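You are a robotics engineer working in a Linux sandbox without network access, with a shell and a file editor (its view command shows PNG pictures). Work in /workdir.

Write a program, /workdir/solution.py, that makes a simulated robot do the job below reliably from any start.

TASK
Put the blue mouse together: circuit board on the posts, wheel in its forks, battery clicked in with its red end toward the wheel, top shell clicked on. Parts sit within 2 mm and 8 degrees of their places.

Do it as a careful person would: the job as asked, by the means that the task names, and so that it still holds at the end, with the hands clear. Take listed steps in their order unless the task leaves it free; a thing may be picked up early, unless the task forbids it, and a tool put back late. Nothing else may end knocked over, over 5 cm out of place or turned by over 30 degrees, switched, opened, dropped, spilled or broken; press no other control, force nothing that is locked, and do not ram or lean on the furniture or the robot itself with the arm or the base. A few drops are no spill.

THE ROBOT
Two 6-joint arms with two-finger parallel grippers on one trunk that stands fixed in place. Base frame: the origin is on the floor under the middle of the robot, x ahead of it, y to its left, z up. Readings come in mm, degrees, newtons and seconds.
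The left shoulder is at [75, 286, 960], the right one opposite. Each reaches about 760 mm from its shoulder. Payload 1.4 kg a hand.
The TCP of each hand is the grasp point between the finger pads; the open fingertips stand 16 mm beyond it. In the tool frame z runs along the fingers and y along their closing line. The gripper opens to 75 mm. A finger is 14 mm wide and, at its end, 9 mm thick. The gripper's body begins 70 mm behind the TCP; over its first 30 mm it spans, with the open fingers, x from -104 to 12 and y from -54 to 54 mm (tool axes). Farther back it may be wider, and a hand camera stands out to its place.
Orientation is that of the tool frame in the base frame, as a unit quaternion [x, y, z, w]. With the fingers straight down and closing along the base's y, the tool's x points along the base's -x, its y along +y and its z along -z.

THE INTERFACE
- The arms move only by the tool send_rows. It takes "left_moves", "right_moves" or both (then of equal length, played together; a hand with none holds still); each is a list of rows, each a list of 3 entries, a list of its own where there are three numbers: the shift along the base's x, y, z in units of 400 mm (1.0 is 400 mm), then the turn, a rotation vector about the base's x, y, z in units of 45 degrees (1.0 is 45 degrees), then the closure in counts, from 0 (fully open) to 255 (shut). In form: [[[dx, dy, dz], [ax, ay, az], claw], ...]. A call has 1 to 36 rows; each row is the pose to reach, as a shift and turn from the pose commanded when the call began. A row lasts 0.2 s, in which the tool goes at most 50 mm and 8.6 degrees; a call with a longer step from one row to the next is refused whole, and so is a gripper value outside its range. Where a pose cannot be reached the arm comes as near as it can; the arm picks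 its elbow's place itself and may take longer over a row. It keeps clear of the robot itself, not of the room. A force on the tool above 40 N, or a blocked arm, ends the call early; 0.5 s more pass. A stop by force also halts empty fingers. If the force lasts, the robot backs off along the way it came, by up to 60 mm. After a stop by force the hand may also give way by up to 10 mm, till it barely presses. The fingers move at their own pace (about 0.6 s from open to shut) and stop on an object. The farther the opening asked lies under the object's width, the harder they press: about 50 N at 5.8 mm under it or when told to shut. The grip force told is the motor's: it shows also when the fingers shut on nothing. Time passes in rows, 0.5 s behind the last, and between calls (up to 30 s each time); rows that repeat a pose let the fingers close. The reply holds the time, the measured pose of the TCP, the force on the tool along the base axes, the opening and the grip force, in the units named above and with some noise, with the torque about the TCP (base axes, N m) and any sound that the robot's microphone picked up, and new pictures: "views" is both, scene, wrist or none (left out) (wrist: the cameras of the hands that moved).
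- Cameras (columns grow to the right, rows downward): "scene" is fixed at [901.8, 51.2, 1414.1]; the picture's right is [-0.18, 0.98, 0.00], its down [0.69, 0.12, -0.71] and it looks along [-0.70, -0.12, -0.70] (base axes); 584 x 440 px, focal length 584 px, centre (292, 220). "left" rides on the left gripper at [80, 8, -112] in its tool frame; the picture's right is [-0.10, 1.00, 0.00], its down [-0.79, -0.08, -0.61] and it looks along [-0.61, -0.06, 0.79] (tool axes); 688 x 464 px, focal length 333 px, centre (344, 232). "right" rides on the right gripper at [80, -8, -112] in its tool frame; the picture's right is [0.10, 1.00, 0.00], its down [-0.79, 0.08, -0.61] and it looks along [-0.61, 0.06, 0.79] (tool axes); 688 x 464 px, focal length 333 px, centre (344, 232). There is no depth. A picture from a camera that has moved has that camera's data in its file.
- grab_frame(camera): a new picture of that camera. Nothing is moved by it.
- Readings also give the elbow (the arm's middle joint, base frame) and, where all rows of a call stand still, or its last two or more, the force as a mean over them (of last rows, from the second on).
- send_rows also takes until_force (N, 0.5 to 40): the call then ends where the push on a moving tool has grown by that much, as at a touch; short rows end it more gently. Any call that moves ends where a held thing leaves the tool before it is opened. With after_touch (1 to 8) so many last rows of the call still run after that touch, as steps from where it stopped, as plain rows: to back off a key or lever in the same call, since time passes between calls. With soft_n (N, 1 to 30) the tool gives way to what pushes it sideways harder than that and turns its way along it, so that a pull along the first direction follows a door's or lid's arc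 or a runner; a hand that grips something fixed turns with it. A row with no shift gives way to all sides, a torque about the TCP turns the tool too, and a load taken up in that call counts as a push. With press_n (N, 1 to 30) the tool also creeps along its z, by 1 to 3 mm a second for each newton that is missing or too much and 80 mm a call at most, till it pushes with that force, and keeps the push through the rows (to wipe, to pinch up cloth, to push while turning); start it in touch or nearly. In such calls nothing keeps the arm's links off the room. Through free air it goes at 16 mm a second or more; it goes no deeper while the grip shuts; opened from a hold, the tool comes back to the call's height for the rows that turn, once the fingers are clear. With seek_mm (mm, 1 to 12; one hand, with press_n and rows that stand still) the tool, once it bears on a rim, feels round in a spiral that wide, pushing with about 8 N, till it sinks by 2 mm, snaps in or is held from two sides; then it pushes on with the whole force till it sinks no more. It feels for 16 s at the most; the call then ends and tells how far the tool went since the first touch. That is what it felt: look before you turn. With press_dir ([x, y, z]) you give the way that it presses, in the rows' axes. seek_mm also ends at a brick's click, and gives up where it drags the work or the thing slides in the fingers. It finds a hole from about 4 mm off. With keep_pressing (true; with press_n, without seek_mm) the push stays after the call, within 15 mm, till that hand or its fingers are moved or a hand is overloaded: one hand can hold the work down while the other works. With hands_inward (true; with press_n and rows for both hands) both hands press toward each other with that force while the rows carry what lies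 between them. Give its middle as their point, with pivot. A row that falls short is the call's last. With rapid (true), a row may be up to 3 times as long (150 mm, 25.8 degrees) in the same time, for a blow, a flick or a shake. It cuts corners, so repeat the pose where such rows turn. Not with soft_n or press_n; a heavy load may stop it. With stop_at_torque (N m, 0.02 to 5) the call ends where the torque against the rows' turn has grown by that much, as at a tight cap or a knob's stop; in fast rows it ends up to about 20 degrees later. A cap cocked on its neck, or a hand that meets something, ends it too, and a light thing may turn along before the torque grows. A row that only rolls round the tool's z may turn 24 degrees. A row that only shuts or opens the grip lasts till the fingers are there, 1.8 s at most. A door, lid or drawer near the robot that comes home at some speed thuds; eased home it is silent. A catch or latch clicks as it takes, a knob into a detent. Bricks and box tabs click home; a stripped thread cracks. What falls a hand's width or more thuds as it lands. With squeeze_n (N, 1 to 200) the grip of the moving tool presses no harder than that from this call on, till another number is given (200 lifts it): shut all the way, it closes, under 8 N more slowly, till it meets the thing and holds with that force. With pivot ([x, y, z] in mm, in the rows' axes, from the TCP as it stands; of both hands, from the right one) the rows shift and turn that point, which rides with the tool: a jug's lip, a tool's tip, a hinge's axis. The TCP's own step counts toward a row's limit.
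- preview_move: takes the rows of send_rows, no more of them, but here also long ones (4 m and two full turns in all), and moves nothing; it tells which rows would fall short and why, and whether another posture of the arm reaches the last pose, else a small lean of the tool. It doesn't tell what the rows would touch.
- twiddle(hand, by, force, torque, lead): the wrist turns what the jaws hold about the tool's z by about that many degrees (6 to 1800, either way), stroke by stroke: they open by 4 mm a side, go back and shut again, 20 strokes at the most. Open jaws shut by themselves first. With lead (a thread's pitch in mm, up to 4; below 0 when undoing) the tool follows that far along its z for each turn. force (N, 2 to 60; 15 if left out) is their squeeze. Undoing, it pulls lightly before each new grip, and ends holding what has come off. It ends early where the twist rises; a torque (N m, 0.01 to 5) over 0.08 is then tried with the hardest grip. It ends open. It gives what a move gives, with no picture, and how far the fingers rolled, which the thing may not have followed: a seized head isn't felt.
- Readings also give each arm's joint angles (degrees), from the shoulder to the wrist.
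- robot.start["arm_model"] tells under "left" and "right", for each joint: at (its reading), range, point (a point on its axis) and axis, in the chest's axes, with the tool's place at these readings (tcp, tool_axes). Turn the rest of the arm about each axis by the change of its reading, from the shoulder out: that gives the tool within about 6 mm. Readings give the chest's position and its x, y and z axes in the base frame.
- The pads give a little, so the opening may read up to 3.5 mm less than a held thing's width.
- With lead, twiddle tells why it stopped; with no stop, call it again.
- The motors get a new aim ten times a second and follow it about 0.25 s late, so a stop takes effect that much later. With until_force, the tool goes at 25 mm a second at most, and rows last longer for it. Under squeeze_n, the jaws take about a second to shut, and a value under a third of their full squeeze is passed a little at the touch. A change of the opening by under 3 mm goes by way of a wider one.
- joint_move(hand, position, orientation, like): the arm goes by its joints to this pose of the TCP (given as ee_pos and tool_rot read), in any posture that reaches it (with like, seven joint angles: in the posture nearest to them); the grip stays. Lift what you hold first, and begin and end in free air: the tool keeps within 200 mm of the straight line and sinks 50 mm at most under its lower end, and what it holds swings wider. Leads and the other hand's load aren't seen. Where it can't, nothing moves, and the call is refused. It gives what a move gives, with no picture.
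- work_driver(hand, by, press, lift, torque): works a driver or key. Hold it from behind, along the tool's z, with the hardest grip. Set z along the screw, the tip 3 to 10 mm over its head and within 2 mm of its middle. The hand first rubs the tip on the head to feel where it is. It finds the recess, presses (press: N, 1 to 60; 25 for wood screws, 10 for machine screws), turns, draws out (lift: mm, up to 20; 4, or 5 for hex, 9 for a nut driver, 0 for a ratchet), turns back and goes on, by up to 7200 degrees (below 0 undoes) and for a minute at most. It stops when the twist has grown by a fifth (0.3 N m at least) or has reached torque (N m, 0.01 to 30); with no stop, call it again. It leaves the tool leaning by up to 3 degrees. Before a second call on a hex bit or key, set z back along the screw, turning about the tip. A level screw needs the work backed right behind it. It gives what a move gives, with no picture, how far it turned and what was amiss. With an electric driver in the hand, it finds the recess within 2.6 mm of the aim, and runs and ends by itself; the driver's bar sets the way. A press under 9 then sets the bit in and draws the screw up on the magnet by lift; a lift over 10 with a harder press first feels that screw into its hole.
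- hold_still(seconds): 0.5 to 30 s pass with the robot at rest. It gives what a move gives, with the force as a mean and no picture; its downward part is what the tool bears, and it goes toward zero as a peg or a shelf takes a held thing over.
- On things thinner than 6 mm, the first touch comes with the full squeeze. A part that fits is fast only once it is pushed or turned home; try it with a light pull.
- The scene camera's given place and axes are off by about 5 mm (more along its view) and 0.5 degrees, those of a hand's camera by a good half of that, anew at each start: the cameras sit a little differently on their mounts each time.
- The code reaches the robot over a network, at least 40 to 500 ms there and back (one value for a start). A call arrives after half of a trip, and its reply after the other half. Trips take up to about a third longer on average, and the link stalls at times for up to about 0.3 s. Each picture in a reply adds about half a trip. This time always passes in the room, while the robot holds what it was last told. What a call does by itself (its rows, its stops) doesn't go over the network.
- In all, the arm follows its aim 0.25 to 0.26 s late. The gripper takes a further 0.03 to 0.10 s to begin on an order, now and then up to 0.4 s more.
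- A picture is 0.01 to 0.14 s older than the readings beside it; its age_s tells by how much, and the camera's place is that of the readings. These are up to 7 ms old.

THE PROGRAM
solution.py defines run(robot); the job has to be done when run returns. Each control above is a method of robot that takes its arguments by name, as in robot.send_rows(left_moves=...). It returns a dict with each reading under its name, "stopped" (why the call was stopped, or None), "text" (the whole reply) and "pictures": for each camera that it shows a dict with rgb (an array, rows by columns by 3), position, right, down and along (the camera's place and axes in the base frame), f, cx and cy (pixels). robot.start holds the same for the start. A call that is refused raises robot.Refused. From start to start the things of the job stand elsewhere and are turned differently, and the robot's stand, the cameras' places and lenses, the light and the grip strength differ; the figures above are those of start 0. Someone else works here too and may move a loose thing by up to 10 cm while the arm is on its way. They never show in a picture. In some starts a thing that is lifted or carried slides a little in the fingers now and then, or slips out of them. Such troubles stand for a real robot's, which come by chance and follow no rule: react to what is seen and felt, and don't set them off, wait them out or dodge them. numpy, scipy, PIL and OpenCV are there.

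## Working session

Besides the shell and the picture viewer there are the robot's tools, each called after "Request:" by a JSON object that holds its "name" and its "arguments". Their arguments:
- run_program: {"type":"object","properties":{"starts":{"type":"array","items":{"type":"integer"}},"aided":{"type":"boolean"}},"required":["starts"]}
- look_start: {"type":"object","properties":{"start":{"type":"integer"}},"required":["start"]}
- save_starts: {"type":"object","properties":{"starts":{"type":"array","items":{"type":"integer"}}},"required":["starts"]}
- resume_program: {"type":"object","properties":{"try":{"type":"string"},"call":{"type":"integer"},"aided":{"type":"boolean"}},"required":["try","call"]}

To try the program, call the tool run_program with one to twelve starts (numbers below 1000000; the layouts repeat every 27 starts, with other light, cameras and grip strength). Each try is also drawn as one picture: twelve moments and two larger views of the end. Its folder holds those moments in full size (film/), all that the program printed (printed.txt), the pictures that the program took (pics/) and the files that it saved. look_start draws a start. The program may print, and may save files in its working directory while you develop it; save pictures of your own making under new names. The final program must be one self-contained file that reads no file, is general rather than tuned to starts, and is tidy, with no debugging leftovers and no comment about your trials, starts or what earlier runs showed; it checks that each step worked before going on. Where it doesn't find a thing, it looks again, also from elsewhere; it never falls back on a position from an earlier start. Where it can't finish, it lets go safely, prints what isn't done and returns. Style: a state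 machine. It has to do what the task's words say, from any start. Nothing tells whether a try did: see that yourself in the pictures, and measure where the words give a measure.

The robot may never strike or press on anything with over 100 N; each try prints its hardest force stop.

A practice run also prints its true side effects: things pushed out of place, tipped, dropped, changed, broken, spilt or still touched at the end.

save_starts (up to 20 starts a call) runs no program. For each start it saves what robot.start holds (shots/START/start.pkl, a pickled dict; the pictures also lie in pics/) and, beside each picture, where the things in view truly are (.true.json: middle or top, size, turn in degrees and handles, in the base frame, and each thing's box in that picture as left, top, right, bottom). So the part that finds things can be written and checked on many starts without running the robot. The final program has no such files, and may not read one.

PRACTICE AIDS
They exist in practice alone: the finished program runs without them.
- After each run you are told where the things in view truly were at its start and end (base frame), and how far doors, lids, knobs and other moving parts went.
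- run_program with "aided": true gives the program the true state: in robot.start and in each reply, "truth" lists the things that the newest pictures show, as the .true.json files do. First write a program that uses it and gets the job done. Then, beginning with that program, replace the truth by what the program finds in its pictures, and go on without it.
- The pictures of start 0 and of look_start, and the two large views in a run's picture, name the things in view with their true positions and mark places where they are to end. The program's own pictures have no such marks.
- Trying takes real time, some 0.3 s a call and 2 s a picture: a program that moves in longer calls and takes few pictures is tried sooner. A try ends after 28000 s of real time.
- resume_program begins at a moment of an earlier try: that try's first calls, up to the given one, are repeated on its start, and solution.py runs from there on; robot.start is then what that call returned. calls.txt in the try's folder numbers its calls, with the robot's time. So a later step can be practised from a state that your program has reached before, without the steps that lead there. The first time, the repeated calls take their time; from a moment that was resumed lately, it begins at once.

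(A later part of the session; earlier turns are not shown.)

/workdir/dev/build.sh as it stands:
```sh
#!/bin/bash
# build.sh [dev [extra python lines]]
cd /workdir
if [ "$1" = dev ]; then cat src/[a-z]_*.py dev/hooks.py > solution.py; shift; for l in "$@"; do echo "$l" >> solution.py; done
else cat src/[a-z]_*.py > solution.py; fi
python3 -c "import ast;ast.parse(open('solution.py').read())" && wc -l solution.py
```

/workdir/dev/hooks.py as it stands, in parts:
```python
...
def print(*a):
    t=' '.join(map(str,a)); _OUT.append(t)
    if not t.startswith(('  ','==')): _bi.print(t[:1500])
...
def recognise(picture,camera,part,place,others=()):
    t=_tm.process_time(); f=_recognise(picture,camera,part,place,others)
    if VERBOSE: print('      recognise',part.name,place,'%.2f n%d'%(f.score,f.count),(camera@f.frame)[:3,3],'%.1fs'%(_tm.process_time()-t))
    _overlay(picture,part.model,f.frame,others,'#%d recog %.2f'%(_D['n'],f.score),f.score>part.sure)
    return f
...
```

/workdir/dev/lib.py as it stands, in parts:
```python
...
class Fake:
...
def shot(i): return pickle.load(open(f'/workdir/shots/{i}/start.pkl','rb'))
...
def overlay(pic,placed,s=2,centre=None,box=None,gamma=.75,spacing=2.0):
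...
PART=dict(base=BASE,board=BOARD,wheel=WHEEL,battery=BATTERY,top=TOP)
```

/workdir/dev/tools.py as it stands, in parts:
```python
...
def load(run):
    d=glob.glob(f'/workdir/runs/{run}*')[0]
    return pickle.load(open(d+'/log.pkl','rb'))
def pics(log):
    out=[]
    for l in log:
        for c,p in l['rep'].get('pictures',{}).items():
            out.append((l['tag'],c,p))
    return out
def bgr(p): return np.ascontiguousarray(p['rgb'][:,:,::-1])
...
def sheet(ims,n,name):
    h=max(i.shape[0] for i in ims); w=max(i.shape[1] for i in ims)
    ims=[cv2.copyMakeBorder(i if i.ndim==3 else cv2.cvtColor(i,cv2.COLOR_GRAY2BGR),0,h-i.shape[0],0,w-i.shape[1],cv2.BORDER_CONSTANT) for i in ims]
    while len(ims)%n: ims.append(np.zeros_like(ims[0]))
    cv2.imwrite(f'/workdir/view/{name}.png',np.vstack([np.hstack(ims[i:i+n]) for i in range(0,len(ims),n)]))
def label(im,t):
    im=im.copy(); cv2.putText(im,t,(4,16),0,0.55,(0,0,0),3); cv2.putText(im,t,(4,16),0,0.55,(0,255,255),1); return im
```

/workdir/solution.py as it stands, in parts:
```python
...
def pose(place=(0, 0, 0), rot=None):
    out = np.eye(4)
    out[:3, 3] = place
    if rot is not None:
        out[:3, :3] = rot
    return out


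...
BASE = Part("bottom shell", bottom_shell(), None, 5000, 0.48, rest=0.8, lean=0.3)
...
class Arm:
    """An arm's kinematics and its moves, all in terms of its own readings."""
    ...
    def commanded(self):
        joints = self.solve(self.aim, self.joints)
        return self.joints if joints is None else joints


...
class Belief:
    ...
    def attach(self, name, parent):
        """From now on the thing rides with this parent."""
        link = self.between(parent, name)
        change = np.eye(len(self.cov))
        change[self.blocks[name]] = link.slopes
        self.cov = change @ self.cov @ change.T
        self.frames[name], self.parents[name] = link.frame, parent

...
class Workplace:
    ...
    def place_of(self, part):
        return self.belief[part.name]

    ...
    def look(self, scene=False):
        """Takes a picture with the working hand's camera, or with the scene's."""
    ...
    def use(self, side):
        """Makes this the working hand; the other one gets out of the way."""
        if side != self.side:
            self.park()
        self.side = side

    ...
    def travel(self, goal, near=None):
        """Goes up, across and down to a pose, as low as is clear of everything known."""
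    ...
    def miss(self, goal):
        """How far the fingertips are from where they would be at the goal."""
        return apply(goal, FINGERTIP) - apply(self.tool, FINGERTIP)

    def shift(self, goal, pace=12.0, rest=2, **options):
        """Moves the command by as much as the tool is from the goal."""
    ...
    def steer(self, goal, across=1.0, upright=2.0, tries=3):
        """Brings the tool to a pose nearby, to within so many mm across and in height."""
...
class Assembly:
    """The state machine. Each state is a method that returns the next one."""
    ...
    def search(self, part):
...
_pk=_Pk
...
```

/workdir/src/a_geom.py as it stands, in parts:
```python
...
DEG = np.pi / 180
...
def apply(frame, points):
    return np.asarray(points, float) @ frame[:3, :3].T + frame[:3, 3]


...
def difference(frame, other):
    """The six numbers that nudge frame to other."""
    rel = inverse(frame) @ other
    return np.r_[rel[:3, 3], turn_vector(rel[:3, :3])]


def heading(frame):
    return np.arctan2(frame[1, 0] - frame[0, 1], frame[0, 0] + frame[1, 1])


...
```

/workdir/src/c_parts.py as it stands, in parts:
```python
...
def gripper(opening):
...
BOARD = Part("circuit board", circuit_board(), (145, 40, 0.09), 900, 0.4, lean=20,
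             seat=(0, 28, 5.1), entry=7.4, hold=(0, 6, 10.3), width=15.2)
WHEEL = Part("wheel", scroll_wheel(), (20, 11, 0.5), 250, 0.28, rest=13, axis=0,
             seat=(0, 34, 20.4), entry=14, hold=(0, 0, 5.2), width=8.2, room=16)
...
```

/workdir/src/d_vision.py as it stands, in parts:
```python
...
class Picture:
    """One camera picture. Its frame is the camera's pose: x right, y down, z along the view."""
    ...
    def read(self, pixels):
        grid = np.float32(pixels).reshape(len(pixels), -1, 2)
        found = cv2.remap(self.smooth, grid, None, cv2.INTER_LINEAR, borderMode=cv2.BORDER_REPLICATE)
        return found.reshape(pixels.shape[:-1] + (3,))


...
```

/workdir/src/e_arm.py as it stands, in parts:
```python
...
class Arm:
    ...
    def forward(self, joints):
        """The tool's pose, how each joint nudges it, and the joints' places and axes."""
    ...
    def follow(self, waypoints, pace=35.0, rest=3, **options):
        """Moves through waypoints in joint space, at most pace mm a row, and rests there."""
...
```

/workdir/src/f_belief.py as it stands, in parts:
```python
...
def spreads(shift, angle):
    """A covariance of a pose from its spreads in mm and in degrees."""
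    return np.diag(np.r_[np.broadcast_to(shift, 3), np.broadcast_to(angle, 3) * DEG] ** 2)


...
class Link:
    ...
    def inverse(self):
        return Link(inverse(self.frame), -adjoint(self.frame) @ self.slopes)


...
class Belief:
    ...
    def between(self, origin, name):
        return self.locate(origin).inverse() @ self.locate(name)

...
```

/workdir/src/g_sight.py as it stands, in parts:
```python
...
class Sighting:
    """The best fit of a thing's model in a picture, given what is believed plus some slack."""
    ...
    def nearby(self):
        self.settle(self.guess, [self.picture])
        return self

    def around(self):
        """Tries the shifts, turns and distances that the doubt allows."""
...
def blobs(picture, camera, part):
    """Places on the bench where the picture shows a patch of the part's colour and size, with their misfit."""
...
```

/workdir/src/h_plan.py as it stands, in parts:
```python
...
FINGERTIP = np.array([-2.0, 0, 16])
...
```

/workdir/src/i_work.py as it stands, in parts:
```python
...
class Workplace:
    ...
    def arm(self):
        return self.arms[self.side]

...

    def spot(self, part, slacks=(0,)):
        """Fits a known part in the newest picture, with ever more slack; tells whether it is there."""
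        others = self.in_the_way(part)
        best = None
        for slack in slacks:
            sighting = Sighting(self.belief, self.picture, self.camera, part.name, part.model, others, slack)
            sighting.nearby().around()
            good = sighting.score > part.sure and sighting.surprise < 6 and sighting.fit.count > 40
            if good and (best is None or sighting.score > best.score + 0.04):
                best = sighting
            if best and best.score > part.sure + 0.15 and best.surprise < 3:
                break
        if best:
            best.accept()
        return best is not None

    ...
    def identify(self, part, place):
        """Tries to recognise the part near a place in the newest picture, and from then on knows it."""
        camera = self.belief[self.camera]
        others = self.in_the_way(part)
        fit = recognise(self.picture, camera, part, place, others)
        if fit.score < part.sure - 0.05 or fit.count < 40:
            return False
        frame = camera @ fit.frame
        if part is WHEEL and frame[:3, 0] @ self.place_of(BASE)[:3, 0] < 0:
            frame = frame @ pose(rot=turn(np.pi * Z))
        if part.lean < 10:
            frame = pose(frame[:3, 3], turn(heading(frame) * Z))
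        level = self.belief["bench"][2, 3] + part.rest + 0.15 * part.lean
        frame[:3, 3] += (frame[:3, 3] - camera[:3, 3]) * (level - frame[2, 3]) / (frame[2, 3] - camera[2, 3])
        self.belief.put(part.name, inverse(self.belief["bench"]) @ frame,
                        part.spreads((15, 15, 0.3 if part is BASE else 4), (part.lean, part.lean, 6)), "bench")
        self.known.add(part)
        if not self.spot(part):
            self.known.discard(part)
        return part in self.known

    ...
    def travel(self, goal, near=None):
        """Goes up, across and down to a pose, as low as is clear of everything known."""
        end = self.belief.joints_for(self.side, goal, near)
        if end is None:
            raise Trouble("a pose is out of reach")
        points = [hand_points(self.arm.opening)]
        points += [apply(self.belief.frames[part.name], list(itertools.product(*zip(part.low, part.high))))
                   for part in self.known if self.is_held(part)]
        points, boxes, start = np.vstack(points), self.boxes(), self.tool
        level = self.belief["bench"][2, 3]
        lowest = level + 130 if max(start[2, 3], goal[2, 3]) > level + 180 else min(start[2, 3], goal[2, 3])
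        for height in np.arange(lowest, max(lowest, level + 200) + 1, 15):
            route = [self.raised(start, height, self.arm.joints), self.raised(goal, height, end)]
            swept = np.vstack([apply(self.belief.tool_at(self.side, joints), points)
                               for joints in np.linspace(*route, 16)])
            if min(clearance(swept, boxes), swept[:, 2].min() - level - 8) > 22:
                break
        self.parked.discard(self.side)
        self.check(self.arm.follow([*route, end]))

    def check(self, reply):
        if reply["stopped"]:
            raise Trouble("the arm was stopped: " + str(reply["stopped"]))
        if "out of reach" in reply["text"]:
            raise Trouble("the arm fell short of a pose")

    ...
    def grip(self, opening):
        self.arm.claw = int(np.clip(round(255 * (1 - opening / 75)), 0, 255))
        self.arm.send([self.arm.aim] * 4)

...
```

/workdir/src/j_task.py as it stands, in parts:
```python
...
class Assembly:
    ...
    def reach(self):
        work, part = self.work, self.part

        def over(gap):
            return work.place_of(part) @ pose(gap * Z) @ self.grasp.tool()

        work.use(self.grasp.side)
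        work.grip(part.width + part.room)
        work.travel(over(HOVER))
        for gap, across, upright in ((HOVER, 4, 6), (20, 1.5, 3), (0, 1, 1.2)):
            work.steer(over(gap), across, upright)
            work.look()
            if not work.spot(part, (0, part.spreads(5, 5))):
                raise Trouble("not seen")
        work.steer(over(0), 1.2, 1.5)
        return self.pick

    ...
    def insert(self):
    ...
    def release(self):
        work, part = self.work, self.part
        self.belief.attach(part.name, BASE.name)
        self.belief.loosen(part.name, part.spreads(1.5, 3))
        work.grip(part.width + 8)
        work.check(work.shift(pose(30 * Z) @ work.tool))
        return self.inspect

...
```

Request:
{"name": "resume_program", "arguments": {"try": "011_start24", "call": 92}}

```text
start 24: the program ran to its end; ended at 225 s after 41 calls; force stops 0; side effects: mouse wheel is still touched; mouse cell is still touched; picture: runs/012_start24/film.png
truly, at the start (base frame, mm): mouse circuit board middle [253.0, 133.0, 769.0], turned -29.0 degrees; orange scroll wheel middle [350.0, 53.0, 777.0], turned -45.0 degrees; mouse battery middle [425.0, -72.0, 771.0], turned -45.0 degrees; blue top shell middle [470.0, -117.0, 778.0], turned -45.0 degrees; yellow screwdriver middle [271.0, 269.0, 766.0], turned 129.0 degrees; 6 mm case screw middle [426.0, 167.0, 767.0], turned 163.0 degrees; 6 mm case screw middle [432.0, 152.0, 767.0], turned -123.0 degrees; 6 mm case screw middle [433.0, 162.0, 768.0], turned 48.0 degrees; 6 mm case screw middle [436.0, 145.0, 767.0], turned 129.0 degrees; 8 mm case screw middle [446.0, 144.0, 772.0], turned 153.0 degrees; 6 mm case screw middle [431.0, 177.0, 767.0], turned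 51.0 degrees; 8 mm case screw middle [445.0, 133.0, 768.0], turned 166.0 degrees; 8 mm case screw middle [456.0, 140.0, 773.0], turned -108.0 degrees; 6 mm case screw middle [442.0, 139.0, 768.0], turned -98.0 degrees; 6 mm case screw middle [445.0, 150.0, 767.0], turned -33.0 degrees; screw tub middle [464.0, 156.0, 787.0], turned -45.0 degrees
truly, at the end (base frame, mm): mouse circuit board middle [396.0, -6.0, 779.0], turned -49.0 degrees; orange scroll wheel middle [252.0, 305.0, 972.0], turned 86.0 degrees; mouse battery middle [360.0, -41.0, 780.0], turned -46.0 degrees; blue top shell middle [470.0, -117.0, 778.0], turned -45.0 degrees; mouse bottom shell middle [375.0, -25.0, 772.0], turned -46.0 degrees; shallow service tray middle [378.0, -25.0, 770.0], turned -45.0 degrees; 8 mm case screw middle [445.0, 133.0, 768.0], turned 166.0 degrees; 8 mm case screw middle [467.0, 150.0, 773.0], turned 155.0 degrees; screw tub middle [464.0, 156.0, 787.0], turned -45.0 degrees; 8 mm case screw middle [471.0, 156.0, 770.0], turned 142.0 degrees; green screwdriver middle [262.0, 421.0, 771.0], turned 43.0 degrees; yellow screwdriver middle [271.0, 269.0, 766.0], turned 129.0 degrees; 8 mm case screw middle [466.0, 165.0, 769.0], turned -70.0 degrees; 8 mm case screw middle [484.0, 160.0, 770.0], turned -50.0 degrees; smartphone middle [351.0, 289.0, 764.0], turned -55.0 degrees; 8 mm case screw middle [487.0, 167.0, 772.0], turned 159.0 degrees
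truly, parts that move: bench drawer slides from 0 (shut) to 300 (open) mm: 0 at the start, 0 to 0 on the way, 0 at the end
Setback: not in hand
END calls 133 t=225 cpu=14
```

```bash
cd /workdir; sed -n '/== align/,$p' runs/012*/detail.txt | cut -c1-170 | grep -v "^    look"
```

```text
== align battery  #113 t=195 cpu=6
    shift #114 asked [ -2.3 -17.2 -11.2] went [ -6.6 -16.2 -13.1] twist 0.9 lead [  3.  -17.    6.6] F [-1.5 -0.8 -1. ] op 12.4 
    shift #115 asked [ 3.9 -1.   0. ] went [ 4.4 -0.2  2.5] twist 0.6 lead [  2.6 -17.7   4.1] F [ 0.  -0.1 -1.2] op 12.5 
      battery       ok  *0.50 s0.2 d0.1 n121 | 0.50 s0.1 d0.3 n120 [ 0.4 -0.1 29.8 -0.2  0.3  0.2] 0.8s
      bottom shell  ok  *0.61 s3.0 d2.0 n528 | 0.61 s0.6 d2.1 n522 [373.5 -17.7 764.3] 1.4s
    shift #117 asked [  0.6  -1.1 -10.6] went [ 2.2  2.4 -6.4] twist 0.8 lead [  1.  -19.7  -0.2] F [ 0.1 -0.1 -0.1] op 12.5 
    shift #118 asked [-1.3 -3.2 -4.8] went [-2.7 -4.  -6.8] twist 0.5 lead [  2.3 -19.    1.8] F [-0.4  0.3  0.3] op 12.5 
    shift #119 asked [1.1 0.4 0. ] went [ 2.   0.3 -1.6] twist 0.3 lead [  1.5 -18.9   3.3] F [0.6 0.9 0.3] op 12.5 
    shift #120 asked [-0.7  0.2  2.7] went [-0.3 -0.5  0.2] twist 0.1 lead [  1.2 -18.2   5.8] F [ 1.7  0.5 -0.7] op 12.5 
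      battery       ok  *0.37 s0.3 d0.1 n121 | 0.37 s0.1 d0.4 n122 [ 2.1 -1.1 15.3  0.1  0.   0.3] 0.5s
      bottom shell  ok  *0.59 s0.9 d0.4 n497 | 0.59 s0.7 d0.4 n498 [373.6 -17.7 764. ] 1.4s
    shift #122 asked [-0.5  1.9  0. ] went [-1.1  1.7  0.3] twist 0.1 lead [  1.6 -16.5   5.6] F [ 0.1 -0.6 -1.4] op 12.5 
    shift #123 asked [0.5 0.4 0. ] went [1.  1.  1.2] twist 0.1 lead [  1.1 -17.    4.4] F [-1.4 -0.9 -0.4] op 12.5 
    shift #124 asked [-0.4 -0.5  0. ] went [-0.   0.2 -0.1] twist 0.0 lead [  0.7 -17.7   4.5] F [1.1 0.9 0.5] op 12.5 
    shift #125 asked [-0.4 -0.7  0. ] went [-0.5 -1.5 -0.6] twist 0.1 lead [  0.8 -16.9   5.1] F [1.6 0.5 0. ] op 12.5 
== insert battery  #125 t=215 cpu=11
    shift #126 asked [-0.   0.5 -2.5] went [ 0.1  0.9 -0.3] twist 0.1 lead [  0.7 -17.3   2.9] F [ 0.5  0.4 -0.1] op 12.5 
    shift #127 asked [-0.1 -0.1 -2.5] went [ 0.6  0.9 -0.6] twist 0.3 lead [  0.  -18.2   1. ] F [-0.2 -0.1  0.3] op 12.5 
    shift #128 asked [-0.5 -0.6 -2.5] went [-0.8 -0.6 -2.7] twist 0.0 lead [  0.4 -18.2   1.2] F [0.2 0.5 0.9] op 12.5 
      battery       ok  0.36 s0.2 d0.0 n122 | *0.36 s0.1 d0.2 n122 [ 1.  -0.7 12.6  0.3 -0.1  0.4] 0.6s
      bottom shell  ok  *0.59 s3.1 d1.1 n500 | 0.59 s0.4 d1.2 n499 [373.5 -17.5 763.7] 1.5s
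    shift #130 asked [-0.4  0.9 -2.5] went [ 0.3  1.7 -1.9] twist 0.3 lead [ -0.6 -17.5   0.8] F [0.2 0.  0.4] op 12.5 
    shift #131 asked [-0.6  0.1 -2.5] went [-0.6  0.1 -3.2] twist 0.2 lead [ -0.6 -17.5   1.5] F [ 0.  -0.4  1.4] op 12.5 
    shift #132 asked [-0.2  0.1 -2.5] went [ 0.1  0.8 -1.4] twist 0.1 lead [ -0.9 -18.2   0.4] F [-0.2 -0.5  1.3] op 12.5 
      battery       NO  0.33 s0.3 d0.1 n99 | 0.34 s0.1 d0.1 n97 [ 1.  -0.2  6.2  0.4 -0.2  0.4] 0.7s
Setback: not in hand
END calls 133 t=225 cpu=14
```

View /workdir/runs/012_start24/fits0.jpg

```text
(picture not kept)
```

```bash
cd /workdir; python3 - <<'EOF'
p='src/i_work.py'; s=open(p).read()
s=s.replace('''            good = sighting.score > part.sure and sighting.surprise < 6 and sighting.fit.count > 40
''','''            expected = slack is slacks[0] and sighting.surprise < 3 and lenient
            good = sighting.score > part.sure * (0.65 if expected else 1) and sighting.surprise < 6 and sighting.fit.count > 30
''').replace("def spot(self, part, slacks=(0,)):","def spot(self, part, slacks=(0,), lenient=True):").replace("if not self.spot(part):","if not self.spot(part, lenient=False):")
s=s.replace('''        self.check(self.arm.follow([*route, end]))
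''','''        self.check(self.arm.follow([*route, end]))
        reached = self.arm.forward(self.arm.joints)[0]
        if np.linalg.norm(difference(reached, self.arm.aim)[:3]) > 14:
            self.arm.aim = reached
''')
open(p,'w').write(s)
p='src/j_task.py'; s=open(p).read()
s=s.replace("work.grip(part.width + 8)","work.grip(part.width + part.room)")
open(p,'w').write(s)
EOF
dev/build.sh dev "VERBOSE=2"
```

```text
1513 solution.py
```

Request:
{"name": "run_program", "arguments": {"starts": [15]}}

```text
start 15: the program ran to its end; ended at 66 s after 30 calls; force stops 0; side effects: mouse board is still touched; picture: runs/013_start15/film.png
truly, at the start (base frame, mm): mouse circuit board middle [285.0, 63.0, 777.0], turned -68.0 degrees; orange scroll wheel middle [350.0, 124.0, 777.0], turned -45.0 degrees; mouse battery middle [425.0, -1.0, 771.0], turned -45.0 degrees; blue top shell middle [470.0, -46.0, 778.0], turned -45.0 degrees; mouse bottom shell middle [375.0, 50.0, 772.0], turned -45.0 degrees; shallow service tray middle [378.0, 46.0, 770.0], turned -45.0 degrees; yellow screwdriver middle [271.0, 340.0, 766.0], turned 129.0 degrees; 8 mm case screw middle [417.0, 228.0, 769.0], turned -135.0 degrees; 6 mm case screw middle [426.0, 238.0, 767.0], turned 163.0 degrees; 6 mm case screw middle [432.0, 223.0, 767.0], turned -123.0 degrees; 6 mm case screw middle [433.0, 233.0, 768.0], turned 48.0 degrees; 8 mm case screw middle [446.0, 215.0, 772.0], turned 153.0 degrees; 6 mm case screw middle [431.0, 248.0, 767.0], turned 51.0 degrees; 8 mm case screw middle [444.0, 204.0, 768.0], turned 166.0 degrees; 8 mm case screw middle [442.0, 189.0, 767.0], turned 60.0 degrees; 8 mm case screw middle [447.0, 194.0, 767.0], turned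 -108.0 degrees
truly, at the end (base frame, mm): mouse circuit board middle [330.0, 95.0, 792.0], turned -69.0 degrees; orange scroll wheel middle [354.0, 127.0, 777.0], turned -46.0 degrees; mouse battery middle [428.0, 1.0, 771.0], turned -46.0 degrees; blue top shell middle [472.0, -45.0, 778.0], turned -46.0 degrees; mouse bottom shell middle [378.0, 52.0, 772.0], turned -46.0 degrees; shallow service tray middle [381.0, 48.0, 770.0], turned -46.0 degrees; bench drawer middle [357.0, 124.0, 661.0], slid to 0.0 (shut 0.0, open 300.0); 8 mm case screw middle [442.0, 189.0, 767.0], turned 60.0 degrees; 8 mm case screw middle [447.0, 194.0, 767.0], turned -108.0 degrees; 8 mm case screw middle [444.0, 204.0, 768.0], turned 166.0 degrees; 8 mm case screw middle [417.0, 228.0, 769.0], turned -135.0 degrees; 8 mm case screw middle [446.0, 215.0, 772.0], turned 153.0 degrees; 8 mm case screw middle [456.0, 211.0, 773.0], turned -108.0 degrees; 8 mm case screw middle [458.0, 214.0, 772.0], turned -133.0 degrees; 5 mm case screw middle [476.0, 190.0, 767.0], turned 67.0 degrees; 8 mm case screw middle [456.0, 223.0, 770.0], turned 55.0 degrees
truly, parts that move: bench drawer slides from 0 (shut) to 300 (open) mm: 0 at the start, 0 to 0 on the way, 0 at the end
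Setback: not seen
Setback: not in hand
END calls 30 t=66 cpu=20
```

```bash
cd /workdir; cat > dev/part.sh <<'EOF'
#!/bin/bash
# part.sh RUN from-regex to-regex
sed -n "/$2/,/$3/p" /workdir/runs/$1*/detail.txt | grep -v "^    look" | sed 's/  */ /g; s/\[ /[/g' | cut -c1-${4:-160}
EOF
chmod +x dev/part.sh; grep == runs/013*/detail.txt | grep -E "reach|inspect"; dev/part.sh 013 "== insert batt" "== find"; dev/part.sh 013 "== pick top" END
```

```text
== reach circuit board  #9 t=22 cpu=10 ('left', -1, 0, 0, 0)
== reach circuit board  #14 t=40 cpu=14 ('left', -1, 0, 0, 0)
```

```bash
cd /workdir; dev/part.sh 013 "== reach" END
```

```text
== reach circuit board #9 t=22 cpu=10 ('left', -1, 0, 0, 0)
 grip #10 27.2 -> 26.8 0.0 F [-1.5 0.6 0.9]
 travel #11 left [300.2 61.3 838.4] miss [0.2 -0.3 -1.2] q [32. 33. 99. 55. 77. 55.] F [-1.6 1.4 0.6]
 circuit board NO 0.03 s0.5 d2.4 n412 | 0.03 s1.1 d5.5 n426 [-73.5 -105.9 -3.7 -15.4 1. -19.4] 1.0s
Setback: not seen
== find circuit board #12 t=34 cpu=11
 travel #13 left [278.8 51.9 871.7] miss [0.4 -1.5 3.4] q [48. 27. 97. 56. 90. 0.] F [1. -0.3 -0.8]
 recognise circuit board [309.4 77.4 773.2] 0.51 n359 [317.4 76.5 764.4] 1.2s
 circuit board ok *0.52 s1.0 d7.4 n358 [-68.9 -62.7 -5.5 -1.7 -1.4 -19.6] 1.1s
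== plan circuit board #14 t=40 cpu=14
== reach circuit board #14 t=40 cpu=14 ('left', -1, 0, 0, 0)
 grip #15 27.2 -> 27.3 0.2 F [0.2 0.1 -0.5]
 travel #16 left [319.7 80.8 839.2] miss [-0.6 -0.8 -1.2] q [33. 27. 105. 47. 88. 56.] F [-0.1 -0.2 -0.3]
 circuit board ok *0.53 s2.5 d7.6 n399 | 0.55 s1.2 d7.6 n412 [-85.3 -56.3 -5.4 -0.7 0.8 -19.6] 1.2s
 shift #18 asked [3.4 3.8 -21.2] went [3.7 2. -19.9] twist 0.4 lead [-0.6 1.1 -2.3] F [-0.5 -0.4 0.4] op 27.3 
 shift #19 asked [0. 2. -3.3] went [-0.4 2.5 -2.7] twist 0.1 lead [-0.2 0.6 -2.8] F [0.1 0.4 0.1] op 27.3 
 circuit board ok *0.49 s0.8 d0.9 n473 | 0.49 s0.2 d0.8 n472 [-84.3 -55.8 -5.7 -0.6 0.6 -19.6] 0.8s
 shift #21 asked [0.9 -0.6 -18.4] went [1.2 -0.8 -15.7] twist 0.0 lead [-0.3 0.8 -5.2] F [0.2 0.7 3.5] op 27.3 
 shift #22 asked [-0.2 0.1 -4.3] went [0. -0. -0.3] twist 0.0 lead [-0.5 0.9 -9.2] F [0.9 -0.5 4.5] op 27.3 
 shift #23 asked [-0.2 0.1 -4. ] went [0.2 0.1 -0.4] twist 0.0 lead [-0.9 1. -12.7] F [-0.3 -0.3 7.4] op 27.3 
 circuit board ok *0.46 s0.8 d0.7 n445 | 0.47 s0.1 d0.7 n469 [-83.9 -55.8 -5.9 -0.6 0.4 -19.5] 0.9s
 shift #25 asked [0.1 -0.2 -3.8] went [-2. -3.7 -2.6] twist 1.2 lead [1.1 4.1 -14. ] F [-1.2 -0.3 2.5] op 27.3 
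 shift #26 asked [1.9 3.1 -1.4] went [0.6 0.3 -2. ] twist 0.3 lead [2.6 6.9 -13.4] F [-1.4 0.3 7.5] op 27.2 
 shift #27 asked [1.6 3.1 0.4] went [0.3 0.3 0.1] twist 1.4 lead [4. 9.6 -13. ] F [0.2 -1.2 7.5] op 27.2 
== pick circuit board #27 t=62 cpu=18
 grip #28 0.0 -> 14.1 60.1 F [-0.6 -0.2 6.9]
 shift #29 asked [0. 0. 35.] went [3.8 6.4 19.9] twist 1.5 lead [1.5 0.9 3.3] F [-0.8 0.3 -0.9] op 14.1 
 circuit board NO 0.38 s3.6 d5.4 n331 | 0.39 s1.1 d5.6 n332 [-86.9 -48.4 14. 0.7 0.9 -19.7] 1.6s
Setback: not in hand
END calls 30 t=66 cpu=20
```

View /workdir/runs/013_start15/fits0.jpg

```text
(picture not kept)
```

```bash
cd /workdir; grep "look #" runs/013*/detail.txt; cat > dev/replay.py <<'EOF'
from lib import *
import io
class _Spy: pass
class _U(pickle.Unpickler):
    def persistent_load(s,k):
        if k in('spy','none'): return None
        if k.startswith('cls:'): return globals()[k[4:]]
        return next(p for p in PART.values() if 'part:'+p.name==k)
def looks(run):
    L=load(run); out={}
    for l in L['looks']:
        l['belief'],l['known']=_U(io.BytesIO(l['belief'])).load(); l['pic']=Picture(l['raw']); out[l['call']]=l
    return out
def d6(a,b): return difference(a,b)*[1,1,1,57.3,57.3,57.3]
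EOF
cd dev; python3 - <<'EOF'
from replay import *
for run,calls in (('011',(18,21)),('013',(24,30))):
    L=looks(run)
    for c in calls:
        l=L[c]; B=l['belief']; a=B.arms['left']
        s=Sighting(B,l['pic'],'left camera',BOARD.name,BOARD.model,[(gripper(a.opening),B.between('left camera','left').frame)],BOARD.spreads(5,5)).nearby().around()
        tool_in_board=inverse(s.fit.frame)@B.between('left camera','left').frame
        print(run,c,'%.2f'%s.score,'tip in board',apply(tool_in_board,FINGERTIP),'prior',apply(B.between(BOARD.name,'left').frame,FINGERTIP),'mount',d6(a.mount,B.frames['left camera']),np.sqrt(np.diag(B.cov)[B.blocks['left camera']])[:3])
EOF
```

```text
    look #3 scene camera
    look #5 right camera fingers *0.60 s2.7 d7.3 n255
    look #7 scene camera
    look #9 left camera fingers *0.57 s1.3 d4.2 n258
    look #12 left camera fingers 0.43 s0.6 d0.2 n243
    look #14 left camera fingers *0.52 s0.7 d0.4 n258
    look #17 left camera fingers *0.52 s0.6 d0.3 n246
    look #20 left camera fingers 0.41 s0.3 d0.2 n244
    look #24 left camera fingers 0.38 s0.4 d0.2 n244
    look #30 left camera
011 18 0.54 tip in board [1.13 6.3  8.99] prior [1.51 6.   9.39] mount [-0.08  1.48  5.01 -0.01 -0.23  0.09] [0.33 0.31 0.3 ]
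011 21 0.59 tip in board [0.   6.38 9.12] prior [0.   6.38 9.65] mount [-0.07  1.48  5.01 -0.01 -0.23  0.09] [0.33 0.31 0.3 ]
013 24 0.47 tip in board [-0.36  5.81 14.64] prior [ 0.21  6.23 14.4 ] mount [ 0.64  2.24  3.75  0.05 -0.11 -0.02] [0.45 0.36 0.32]
013 30 0.39 tip in board [ 0.04 -1.69  9.82] prior [-0.    3.9   9.54] mount [ 0.65  2.24  3.74  0.05 -0.11 -0.03] [0.45 0.36 0.32]
```

```bash
cd /workdir/dev; python3 - <<'EOF'
from replay import *
L=looks('013'); ims=[]
for c in (20,24,30):
    l=L[c]; B=l['belief']; a=B.arms['left']
    ims.append(overlay(l['pic'],[(gripper(a.opening),B.between('left camera','left').frame)],2,(344,230),(660,600),gamma=.6))
sheet(ims,3,'a')
EOF
```

```text
(no output)
```

View /workdir/view/a.png

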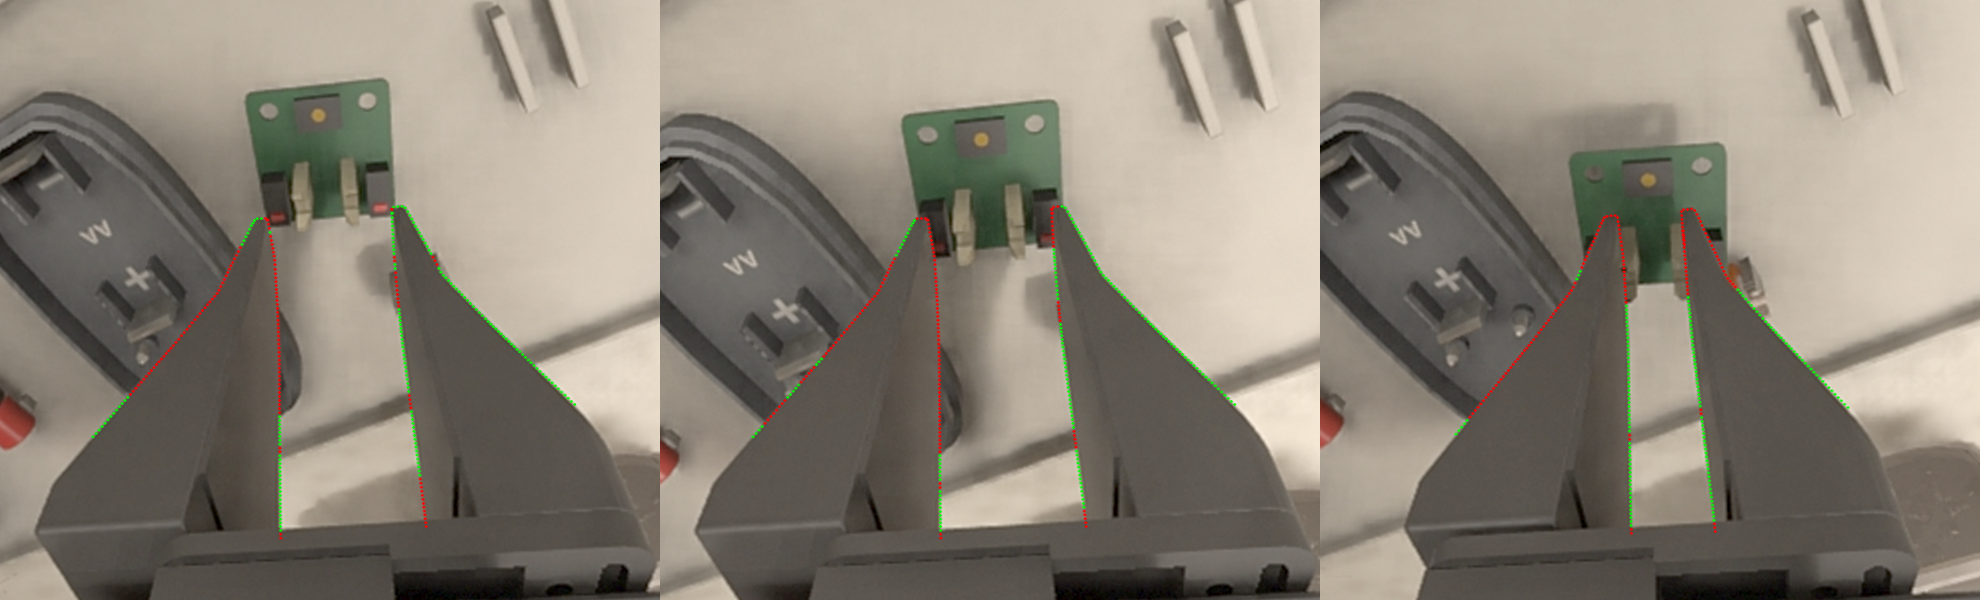

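```bash
cd /workdir/dev; python3 - <<'EOF'
from replay import *
L=looks('013')
l=L[14]; B=l['belief']; cam=B['left camera']; pic=l['pic']
fb=recognise(pic,cam,BOARD,np.array([317,77,773.]))
for m,p in blobs(pic,cam,WHEEL):
    f=recognise(pic,cam,WHEEL,p); print(p,f.score,(cam@f.frame)[:3,3])
    W=inverse(fb.frame)@f.frame; print('wheel in board',W[:3,3],heading(W)/DEG)
    c=inverse(fb.frame)[:3,3]; w=c+(W[:3,3]-c)*(13-c[2])/(W[2,3]-c[2]); print(w)
B=L[24]['belief']; print('tool in board',B.between(BOARD.name,'left').frame)
EOF
python3 - <<'EOF'
import sys; sys.path.insert(0,'/workdir/dev')
from tools import *
ims=[]
for run in ('004','005','006','007'):
    for tag,c,p in pics(load(run)):
        if tag.startswith('other'): ims.append(label(bgr(p),run+tag+c))
print(len(ims)); sheet([cv2.resize(i,None,fx=.8,fy=.8) for i in ims[:6]],3,'a')
EOF
```

```text
[346.6  113.77 777.  ] 0.3934933287934989 [346.46 115.18 774.02]
wheel in board [-23.45  41.79  11.7 ] -157.2943048620478
[-23.69  41.09  13.  ]
[ 425.11 -200.52  777.  ] 0.1538956716324075 [ 419.05 -201.51  772.46]
wheel in board [295.57 -18.38  -1.47] 110.31451327023262
[271.84 -21.67  13.  ]
[ 301.38 -469.2   777.  ] 0.05339365681013151 [ 325.72 -467.94  782.56]
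wheel in board [ 502.39 -210.77   -3.67] -135.63586321297086
[ 459.63 -199.93   13.  ]
tool in board [[-0.   -1.   -0.01  0.32]
 [-1.    0.   -0.01  4.34]
 [ 0.01  0.01 -1.   30.42]
 [ 0.    0.    0.    1.  ]]
4
```

View /workdir/view/a.png

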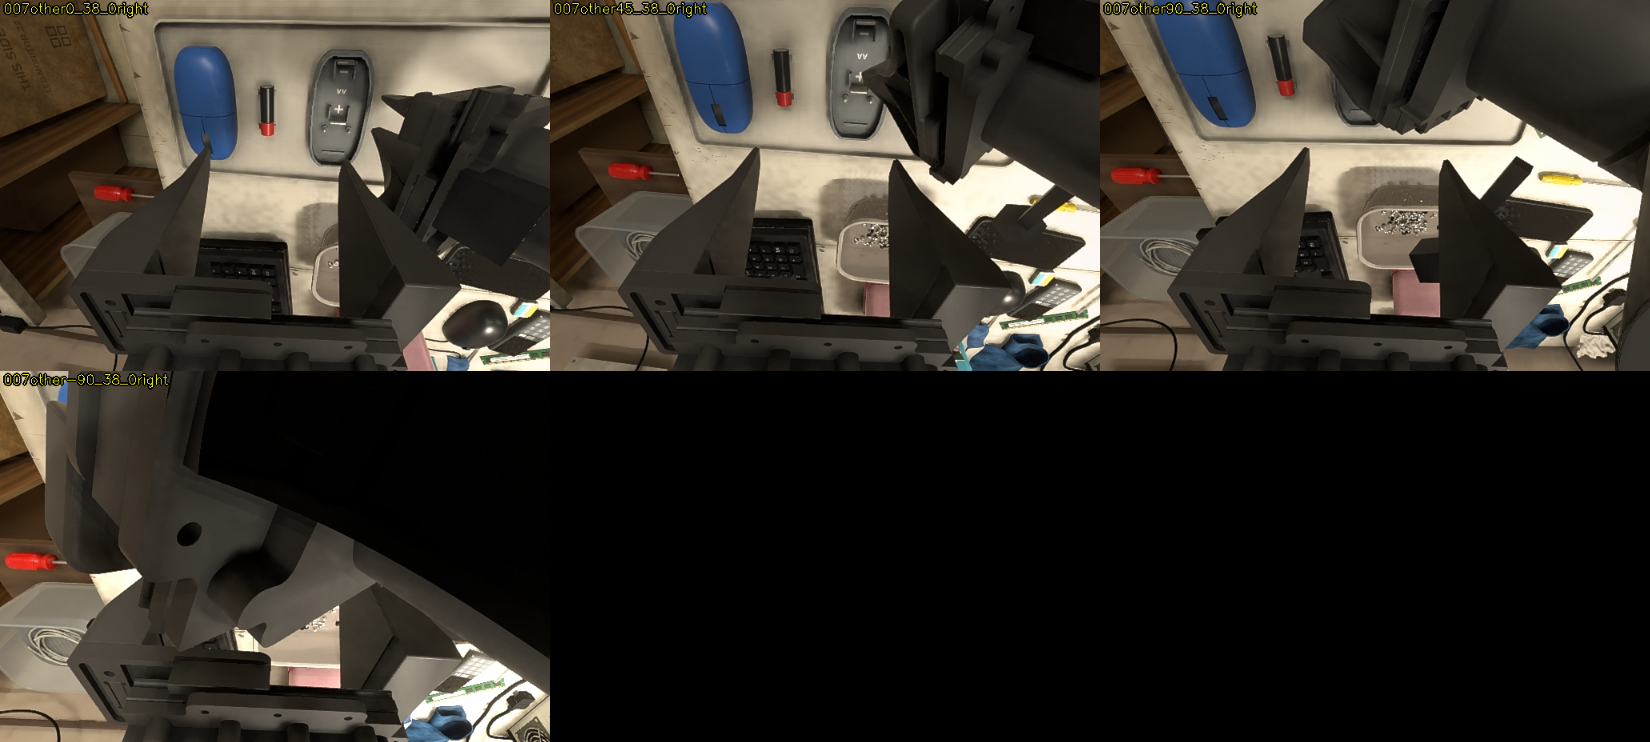

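```bash
cd /workdir; cat > dev/ex7.py <<'EOF'
def _exp(m):
    w=m.work; m.search(BASE); m.search(WHEEL); w.use('left')
    B=w.belief; rot=w.place_of(BASE)[:3,:3]@np.c_[-Y,-X,-Z]; data=[]
    def see():
        w.look(); w.spot(BASE,(0,BASE.spreads((4,4,0),(0,0,4))))
    w.grip(75); w.travel(pose(w.place_of(WHEEL)[:3,3]+60*Z,rot)); see(); w.spot(WHEEL,(0,WHEEL.spreads(4,4)))
    w.steer(pose(w.place_of(WHEEL)[:3,3]+35*Z,rot)); see(); w.spot(WHEEL,(0,WHEEL.spreads(4,4)))
    B.attach(WHEEL.name,BASE.name); w.steer(pose(w.place_of(WHEEL)[:3,3]+50*Z,rot)); w.grip(0)
    for x,y,z0 in ((-2,0,36),(-20,0,30),(-35,0,25),(-35,10,25),(-10,10,30)):
        goal=lambda z: pose(w.place_of(WHEEL)[:3,3],rot)@pose((-x,-y,-z))
        w.steer(goal(45),3,4); w.steer(goal(z0),1,2); see(); w.steer(goal(z0),1,2)
        print('probe',x,y); stuck=0
        for i in range(16):
            mi=w.miss(goal(0)); w.shift(pose(np.r_[0.5*np.clip(mi[:2],-1,1),-2.5])@w.tool)
            stuck=max(0,stuck+2.5+mi[2]-w.miss(goal(0))[2])
            print('wheel centre in tool',B.between('left',WHEEL.name).frame[:3,3],'stuck %.1f'%stuck,w.arm.force)
            if stuck>7: break
        see(); print('after look',B.between('left',WHEEL.name).frame[:3,3])
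        w.shift(pose(20*Z)@w.tool)
    # stiffness on the tray floor
    goal=lambda z: w.place_of(BASE)@pose((-60,-35,z),np.c_[-Y,-X,-Z])@pose(-FINGERTIP)
    w.shift(pose(30*Z)@w.tool); w.travel(goal(30)); see(); w.steer(goal(5)); see(); print('floor')
    for i in range(12):
        r=w.shift(pose(-4*Z)@w.tool); a=w.arm
        data.append((a.commanded(),a.joints.copy(),a.force,np.array(r['left_ft_torque'])))
        if i%3==2: see()
        print('tip',apply(B.between(BASE.name,'left').frame,FINGERTIP),a.force,(a.commanded()-a.joints)/DEG)
        if r['stopped']: break
    _pk.dump(data,open('stiff.pkl','wb'))
    w.shift(pose(70*Z)@w.tool)
Assembly.run=_exp
EOF
dev/build.sh dev; cat dev/ex7.py >> solution.py
```

```text
1512 solution.py
```

Request:
{"name": "run_program", "arguments": {"starts": [21]}}

```text
start 21: the program ran to its end; ended at 201 s after 112 calls; force stops 0; side effects: none; picture: runs/014_start21/film.png
truly, at the start (base frame, mm): mouse circuit board middle [265.0, 168.0, 769.0], turned -65.0 degrees; orange scroll wheel middle [421.0, 124.0, 777.0], turned -45.0 degrees; mouse battery middle [496.0, -1.0, 771.0], turned -45.0 degrees; blue top shell middle [541.0, -46.0, 778.0], turned -45.0 degrees; yellow screwdriver middle [342.0, 340.0, 766.0], turned 129.0 degrees; mouse bottom shell middle [445.0, 49.0, 772.0], turned -45.0 degrees; shallow service tray middle [449.0, 46.0, 770.0], turned -45.0 degrees; 6 mm case screw middle [523.0, 227.0, 767.0], turned 164.0 degrees; screw tub middle [535.0, 226.0, 787.0], turned -45.0 degrees; smartphone middle [422.0, 360.0, 764.0], turned -55.0 degrees; 8 mm case screw middle [537.0, 221.0, 773.0], turned 155.0 degrees; bench drawer middle [428.0, 124.0, 661.0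], slid to 0.0 (shut 0.0, open 300.0); 8 mm case screw middle [558.0, 238.0, 772.0], turned 159.0 degrees; green screwdriver middle [333.0, 492.0, 771.0], turned 43.0 degrees; eraser middle [424.0, 450.0, 764.0], turned -43.0 degrees; wired mouse middle [497.0, 452.0, 779.0], turned -57.0 degrees
truly, at the end (base frame, mm): mouse circuit board middle [265.0, 168.0, 769.0], turned -65.0 degrees; orange scroll wheel middle [421.0, 124.0, 777.0], turned -45.0 degrees; mouse battery middle [496.0, -1.0, 771.0], turned -45.0 degrees; blue top shell middle [541.0, -46.0, 778.0], turned -45.0 degrees; mouse bottom shell middle [446.0, 49.0, 772.0], turned -45.0 degrees; shallow service tray middle [449.0, 46.0, 770.0], turned -45.0 degrees; bench drawer middle [428.0, 124.0, 661.0], slid to 0.0 (shut 0.0, open 300.0); screw tub middle [535.0, 226.0, 787.0], turned -45.0 degrees; yellow screwdriver middle [342.0, 340.0, 766.0], turned 129.0 degrees; 8 mm case screw middle [558.0, 238.0, 772.0], turned 159.0 degrees; smartphone middle [422.0, 360.0, 764.0], turned -55.0 degrees; eraser middle [424.0, 450.0, 764.0], turned -43.0 degrees; green screwdriver middle [333.0, 492.0, 771.0], turned 43.0 degrees; wired mouse middle [497.0, 452.0, 779.0], turned -57.0 degrees; pink box middle [629.0, 386.0, 814.0], turned -40.0 degrees; wireless mouse middle [750.0, 238.0, 825.0], turned -115.0 degrees
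truly, parts that move: bench drawer slides from 0 (shut) to 300 (open) mm: 0 at the start, 0 to 0 on the way, 0 at the end
.2] stuck 2.1 [0.8 0.7 1.8]
wheel centre in tool [-19.8  -0.3  21.8] stuck 2.2 [-0.7 -0.1  0.5]
wheel centre in tool [-20.9  -0.6  19.6] stuck 2.6 [-0.2 -0.1  0.2]
wheel centre in tool [-20.9  -1.2  16.6] stuck 2.1 [-1.3 -0.3  2.9]
wheel centre in tool [-20.7  -1.2  16.5] stuck 4.5 [-1.1  0.1  3.4]
wheel centre in tool [-20.7  -1.2  16.4] stuck 6.9 [-1.4  0.6  3.5]
wheel centre in tool [-20.7  -1.2  16.3] stuck 9.3 [-1.3  0.4  5.8]
after look [-21.3  -1.5  16. ]
probe -35 0
wheel centre in tool [-35.9  -1.   21.5] stuck 0.0 [ 0.6 -0.1  1.2]
wheel centre in tool [-35.5  -0.6  19.9] stuck 0.9 [-0.2 -0.2 -0.3]
wheel centre in tool [-35.1  -0.   17.9] stuck 1.4 [0.4 0.  0.1]
wheel centre in tool [-35.6  -0.4  16.5] stuck 2.5 [-0.2  0.3  1.3]
wheel centre in tool [-35.1  -0.6  16.4] stuck 4.9 [-1.1  1.1  3.6]
wheel centre in tool [-34.7  -0.7  16.4] stuck 7.4 [-0.1  0.2  3.5]
after look [-35.4  -0.5  15.9]
probe -35 10
wheel centre in tool [-35.5  10.1  22.7] stuck 1.8 [-0.3  0.1  0.3]
wheel centre in tool [-35.3  10.8  21.1] stuck 2.7 [0.5 0.9 0.5]
wheel centre in tool [-35.2  10.9  18.1] stuck 2.3 [0.4 0.1 0.9]
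wheel centre in tool [-35.1  10.7  16.8] stuck 3.5 [-0.5  0.   1.6]
wheel centre in tool [-35.   10.6  16.8] stuck 5.9 [ 0.7 -0.1  3.4]
wheel centre in tool [-35.   10.7  16.6] stuck 8.2 [0.2 0.2 4.8]
after look [-35.4  10.7  16. ]
probe -10 10
wheel centre in tool [-9.6  9.6 28.5] stuck 2.6 [-0.8  0.6  1.8]
wheel centre in tool [-9.4  9.6 28.4] stuck 5.0 [-1.2 -0.3  1.4]
wheel centre in tool [-9.7  9.8 28.3] stuck 7.4 [-0.9  1.1  3.6]
after look [-9.4  9.6 28.1]
floor
tip [-60.2 -34.1   1.7] [-1.2  0.8  0. ] [ 0.2  0.6 -0.3  0.1  0.3 -0. ]
tip [-59.9 -34.3   0.1] [0.1 1.4 2.8] [ 0.2  0.8 -0.1 -0.4  0.3 -0.1]
tip [-60.  -34.1  -0.3] [-1.1  1.1  4.3] [ 0.2  1.2  0.2 -1.1  0.3  0. ]
tip [-59.7 -34.1   0.1] [-0.6  1.   6.7] [ 0.2  1.8  0.3 -1.7  0.3 -0.1]
tip [-59.7 -34.    0. ] [-0.7  1.9  8.5] [ 0.2  2.3  0.5 -2.4  0.3 -0.1]
tip [-59.9 -34.   -0.5] [-1.7  2.4  9.8] [ 0.2  2.6  0.7 -3.   0.3  0. ]
tip [-59.6 -34.3  -0.2] [-1.1  2.5 11.4] [ 0.2  3.2  0.7 -3.6  0.3 -0.1]
tip [-59.6 -34.4  -0.3] [-1.6  3.8 13.3] [ 0.2  3.7  0.9 -4.2  0.3 -0.1]
tip [-59.8 -34.1  -0.6] [-4.2  2.8 14.3] [ 0.3  4.1  1.  -4.9  0.6  0.1]
tip [-59.5 -34.2  -0.4] [-3.5  4.5 16.7] [ 0.4  4.5  1.4 -5.8  0.8  0.1]
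tip [-59.7 -33.9  -0.6] [-4.4  4.4 19.5] [ 0.4  5.1  1.5 -6.4  0.8  0.2]
tip [-59.7 -34.   -0.8] [-3.3  5.1 21.8] [ 0.4  5.5  1.5 -7.   0.8  0.2]
END calls 112 t=201 cpu=27
```

```bash
cd /workdir; python3 - <<'EOF'
s=open('dev/ex7.py').read()
s=s.replace("((-2,0,36),(-20,0,30),(-35,0,25),(-35,10,25),(-10,10,30))","((-50,0,22),(-60,0,22),(-72,0,22),(-86,0,22),(-35,17,22),(-35,22,22),(-35,28,22),(0,14,33),(0,18,25),(0,24,22),(14,0,33),(23,0,24),(-14,0,32))")
s=s.replace("            print('wheel centre in tool',B.between('left',WHEEL.name).frame[:3,3],'stuck %.1f'%stuck,w.arm.force)\n","").replace("        print('probe',x,y); stuck=0","        stuck=0").replace("print('after look',","print('probe',x,y,").replace("w.shift(pose(20*Z)@w.tool)","w.shift(pose(30*Z)@w.tool)")
s=s[:s.index("    # stiffness")]+"    w.shift(pose(50*Z)@w.tool)\nAssembly.run=_exp\n"
open('dev/ex8.py','w').write(s)
EOF
dev/build.sh dev; cat dev/ex8.py >> solution.py; grep -A8 "probe -2 " runs/014*/printed.txt; cd dev; python3 - <<'EOF'
from lib import *
D=pickle.load(open(glob.glob('/workdir/runs/014*/stiff.pkl')[0],'rb')); a=Arm(Fake(shot(21)),'left')
R=[]
for qc,q,F,T in D:
    tool,_,piv,ax=a.forward(q)
    tau=-(np.cross(ax,tool[:3,3]-piv)@F/1000+ax@T); R.append(np.r_[tau,(qc-q)/DEG]); print(tau,(qc-q)/DEG,T)
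R=np.array(R)
print([np.polyfit(R[1:,6+i]*DEG,R[1:,i],1).round(2) for i in range(6)])
EOF
```

```text
1512 solution.py
probe -2 0
wheel centre in tool [-1.1  0.1 34.4] stuck 0.5 [ 0.4 -1.   0.1]
wheel centre in tool [-1.4  0.4 32.2] stuck 0.7 [0.  0.8 0. ]
wheel centre in tool [-1.7 -0.6 28.7] stuck 0.0 [ 0.7 -0.1 -0.1]
wheel centre in tool [-1.8 -0.4 28.5] stuck 2.3 [-0.4  0.7  1.6]
wheel centre in tool [-2.3 -0.2 28.3] stuck 4.6 [-0.8  0.9  3.2]
wheel centre in tool [-2.2 -0.1 28.1] stuck 6.9 [-1.2  0.4  3.3]
wheel centre in tool [-2.1 -0.2 27.9] stuck 9.2 [-1.1  1.   6.2]
after look [-1.7 -0.6 27.8]
[-0.05 -0.29 -0.58 -0.38  0.01  0.09] [ 0.24  0.58 -0.26  0.06  0.25 -0.04] [-0.01  0.05 -0.03]
[ 0.43  0.93  0.31 -0.2  -0.09  0.08] [ 0.21  0.83 -0.07 -0.39  0.26 -0.07] [ 0.01  0.   -0.04]
[ 0.08  1.31  0.26 -0.45  0.08  0.09] [ 0.19  1.3   0.14 -1.06  0.26 -0.08] [ 0.04 -0.01 -0.02]
[ 0.2   2.28  0.89 -0.39  0.17  0.04] [ 0.19  1.77  0.32 -1.71  0.26 -0.08] [0.04 0.   0.02]
[ 0.48  2.86  1.05 -0.55  0.14  0.05] [ 0.21  2.25  0.48 -2.36  0.26 -0.07] [0.03 0.   0.04]
[ 0.35  3.1   0.84 -0.87  0.15  0.15] [ 0.19  2.72  0.61 -2.96  0.26 -0.08] [ 0.1   0.   -0.02]
[ 0.57  3.79  1.34 -0.78  0.16  0.09] [ 0.18  3.23  0.74 -3.6   0.27 -0.1 ] [ 0.1  -0.01  0.03]
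[ 0.86  4.28  1.28 -1.1   0.07  0.16] [ 0.16  3.75  0.85 -4.24  0.27 -0.11] [0.13 0.   0.02]
[-0.06  4.35  0.83 -1.52  0.43  0.22] [ 0.26  4.19  1.03 -4.9   0.51 -0.01] [ 0.16 -0.05  0.01]
[ 0.67  5.21  1.21 -1.62  0.2   0.22] [ 0.38  4.52  1.41 -5.82  0.77  0.1 ] [ 0.2  -0.08  0.04]
[ 0.47  6.16  1.51 -1.81  0.42  0.21] [ 0.42  5.05  1.47 -6.42  0.77  0.15] [ 0.17 -0.12  0.08]
[ 0.94  7.08  2.15 -1.74  0.29  0.21] [ 0.42  5.61  1.51 -7.02  0.78  0.15] [ 0.23 -0.11  0.07]
[array([56.72,  0.2 ]), array([69.47, -0.12]), array([47.15,  0.43]), array([14.85, -0.05]), array([25.2, -0. ]), array([28.16,  0.15])]
```

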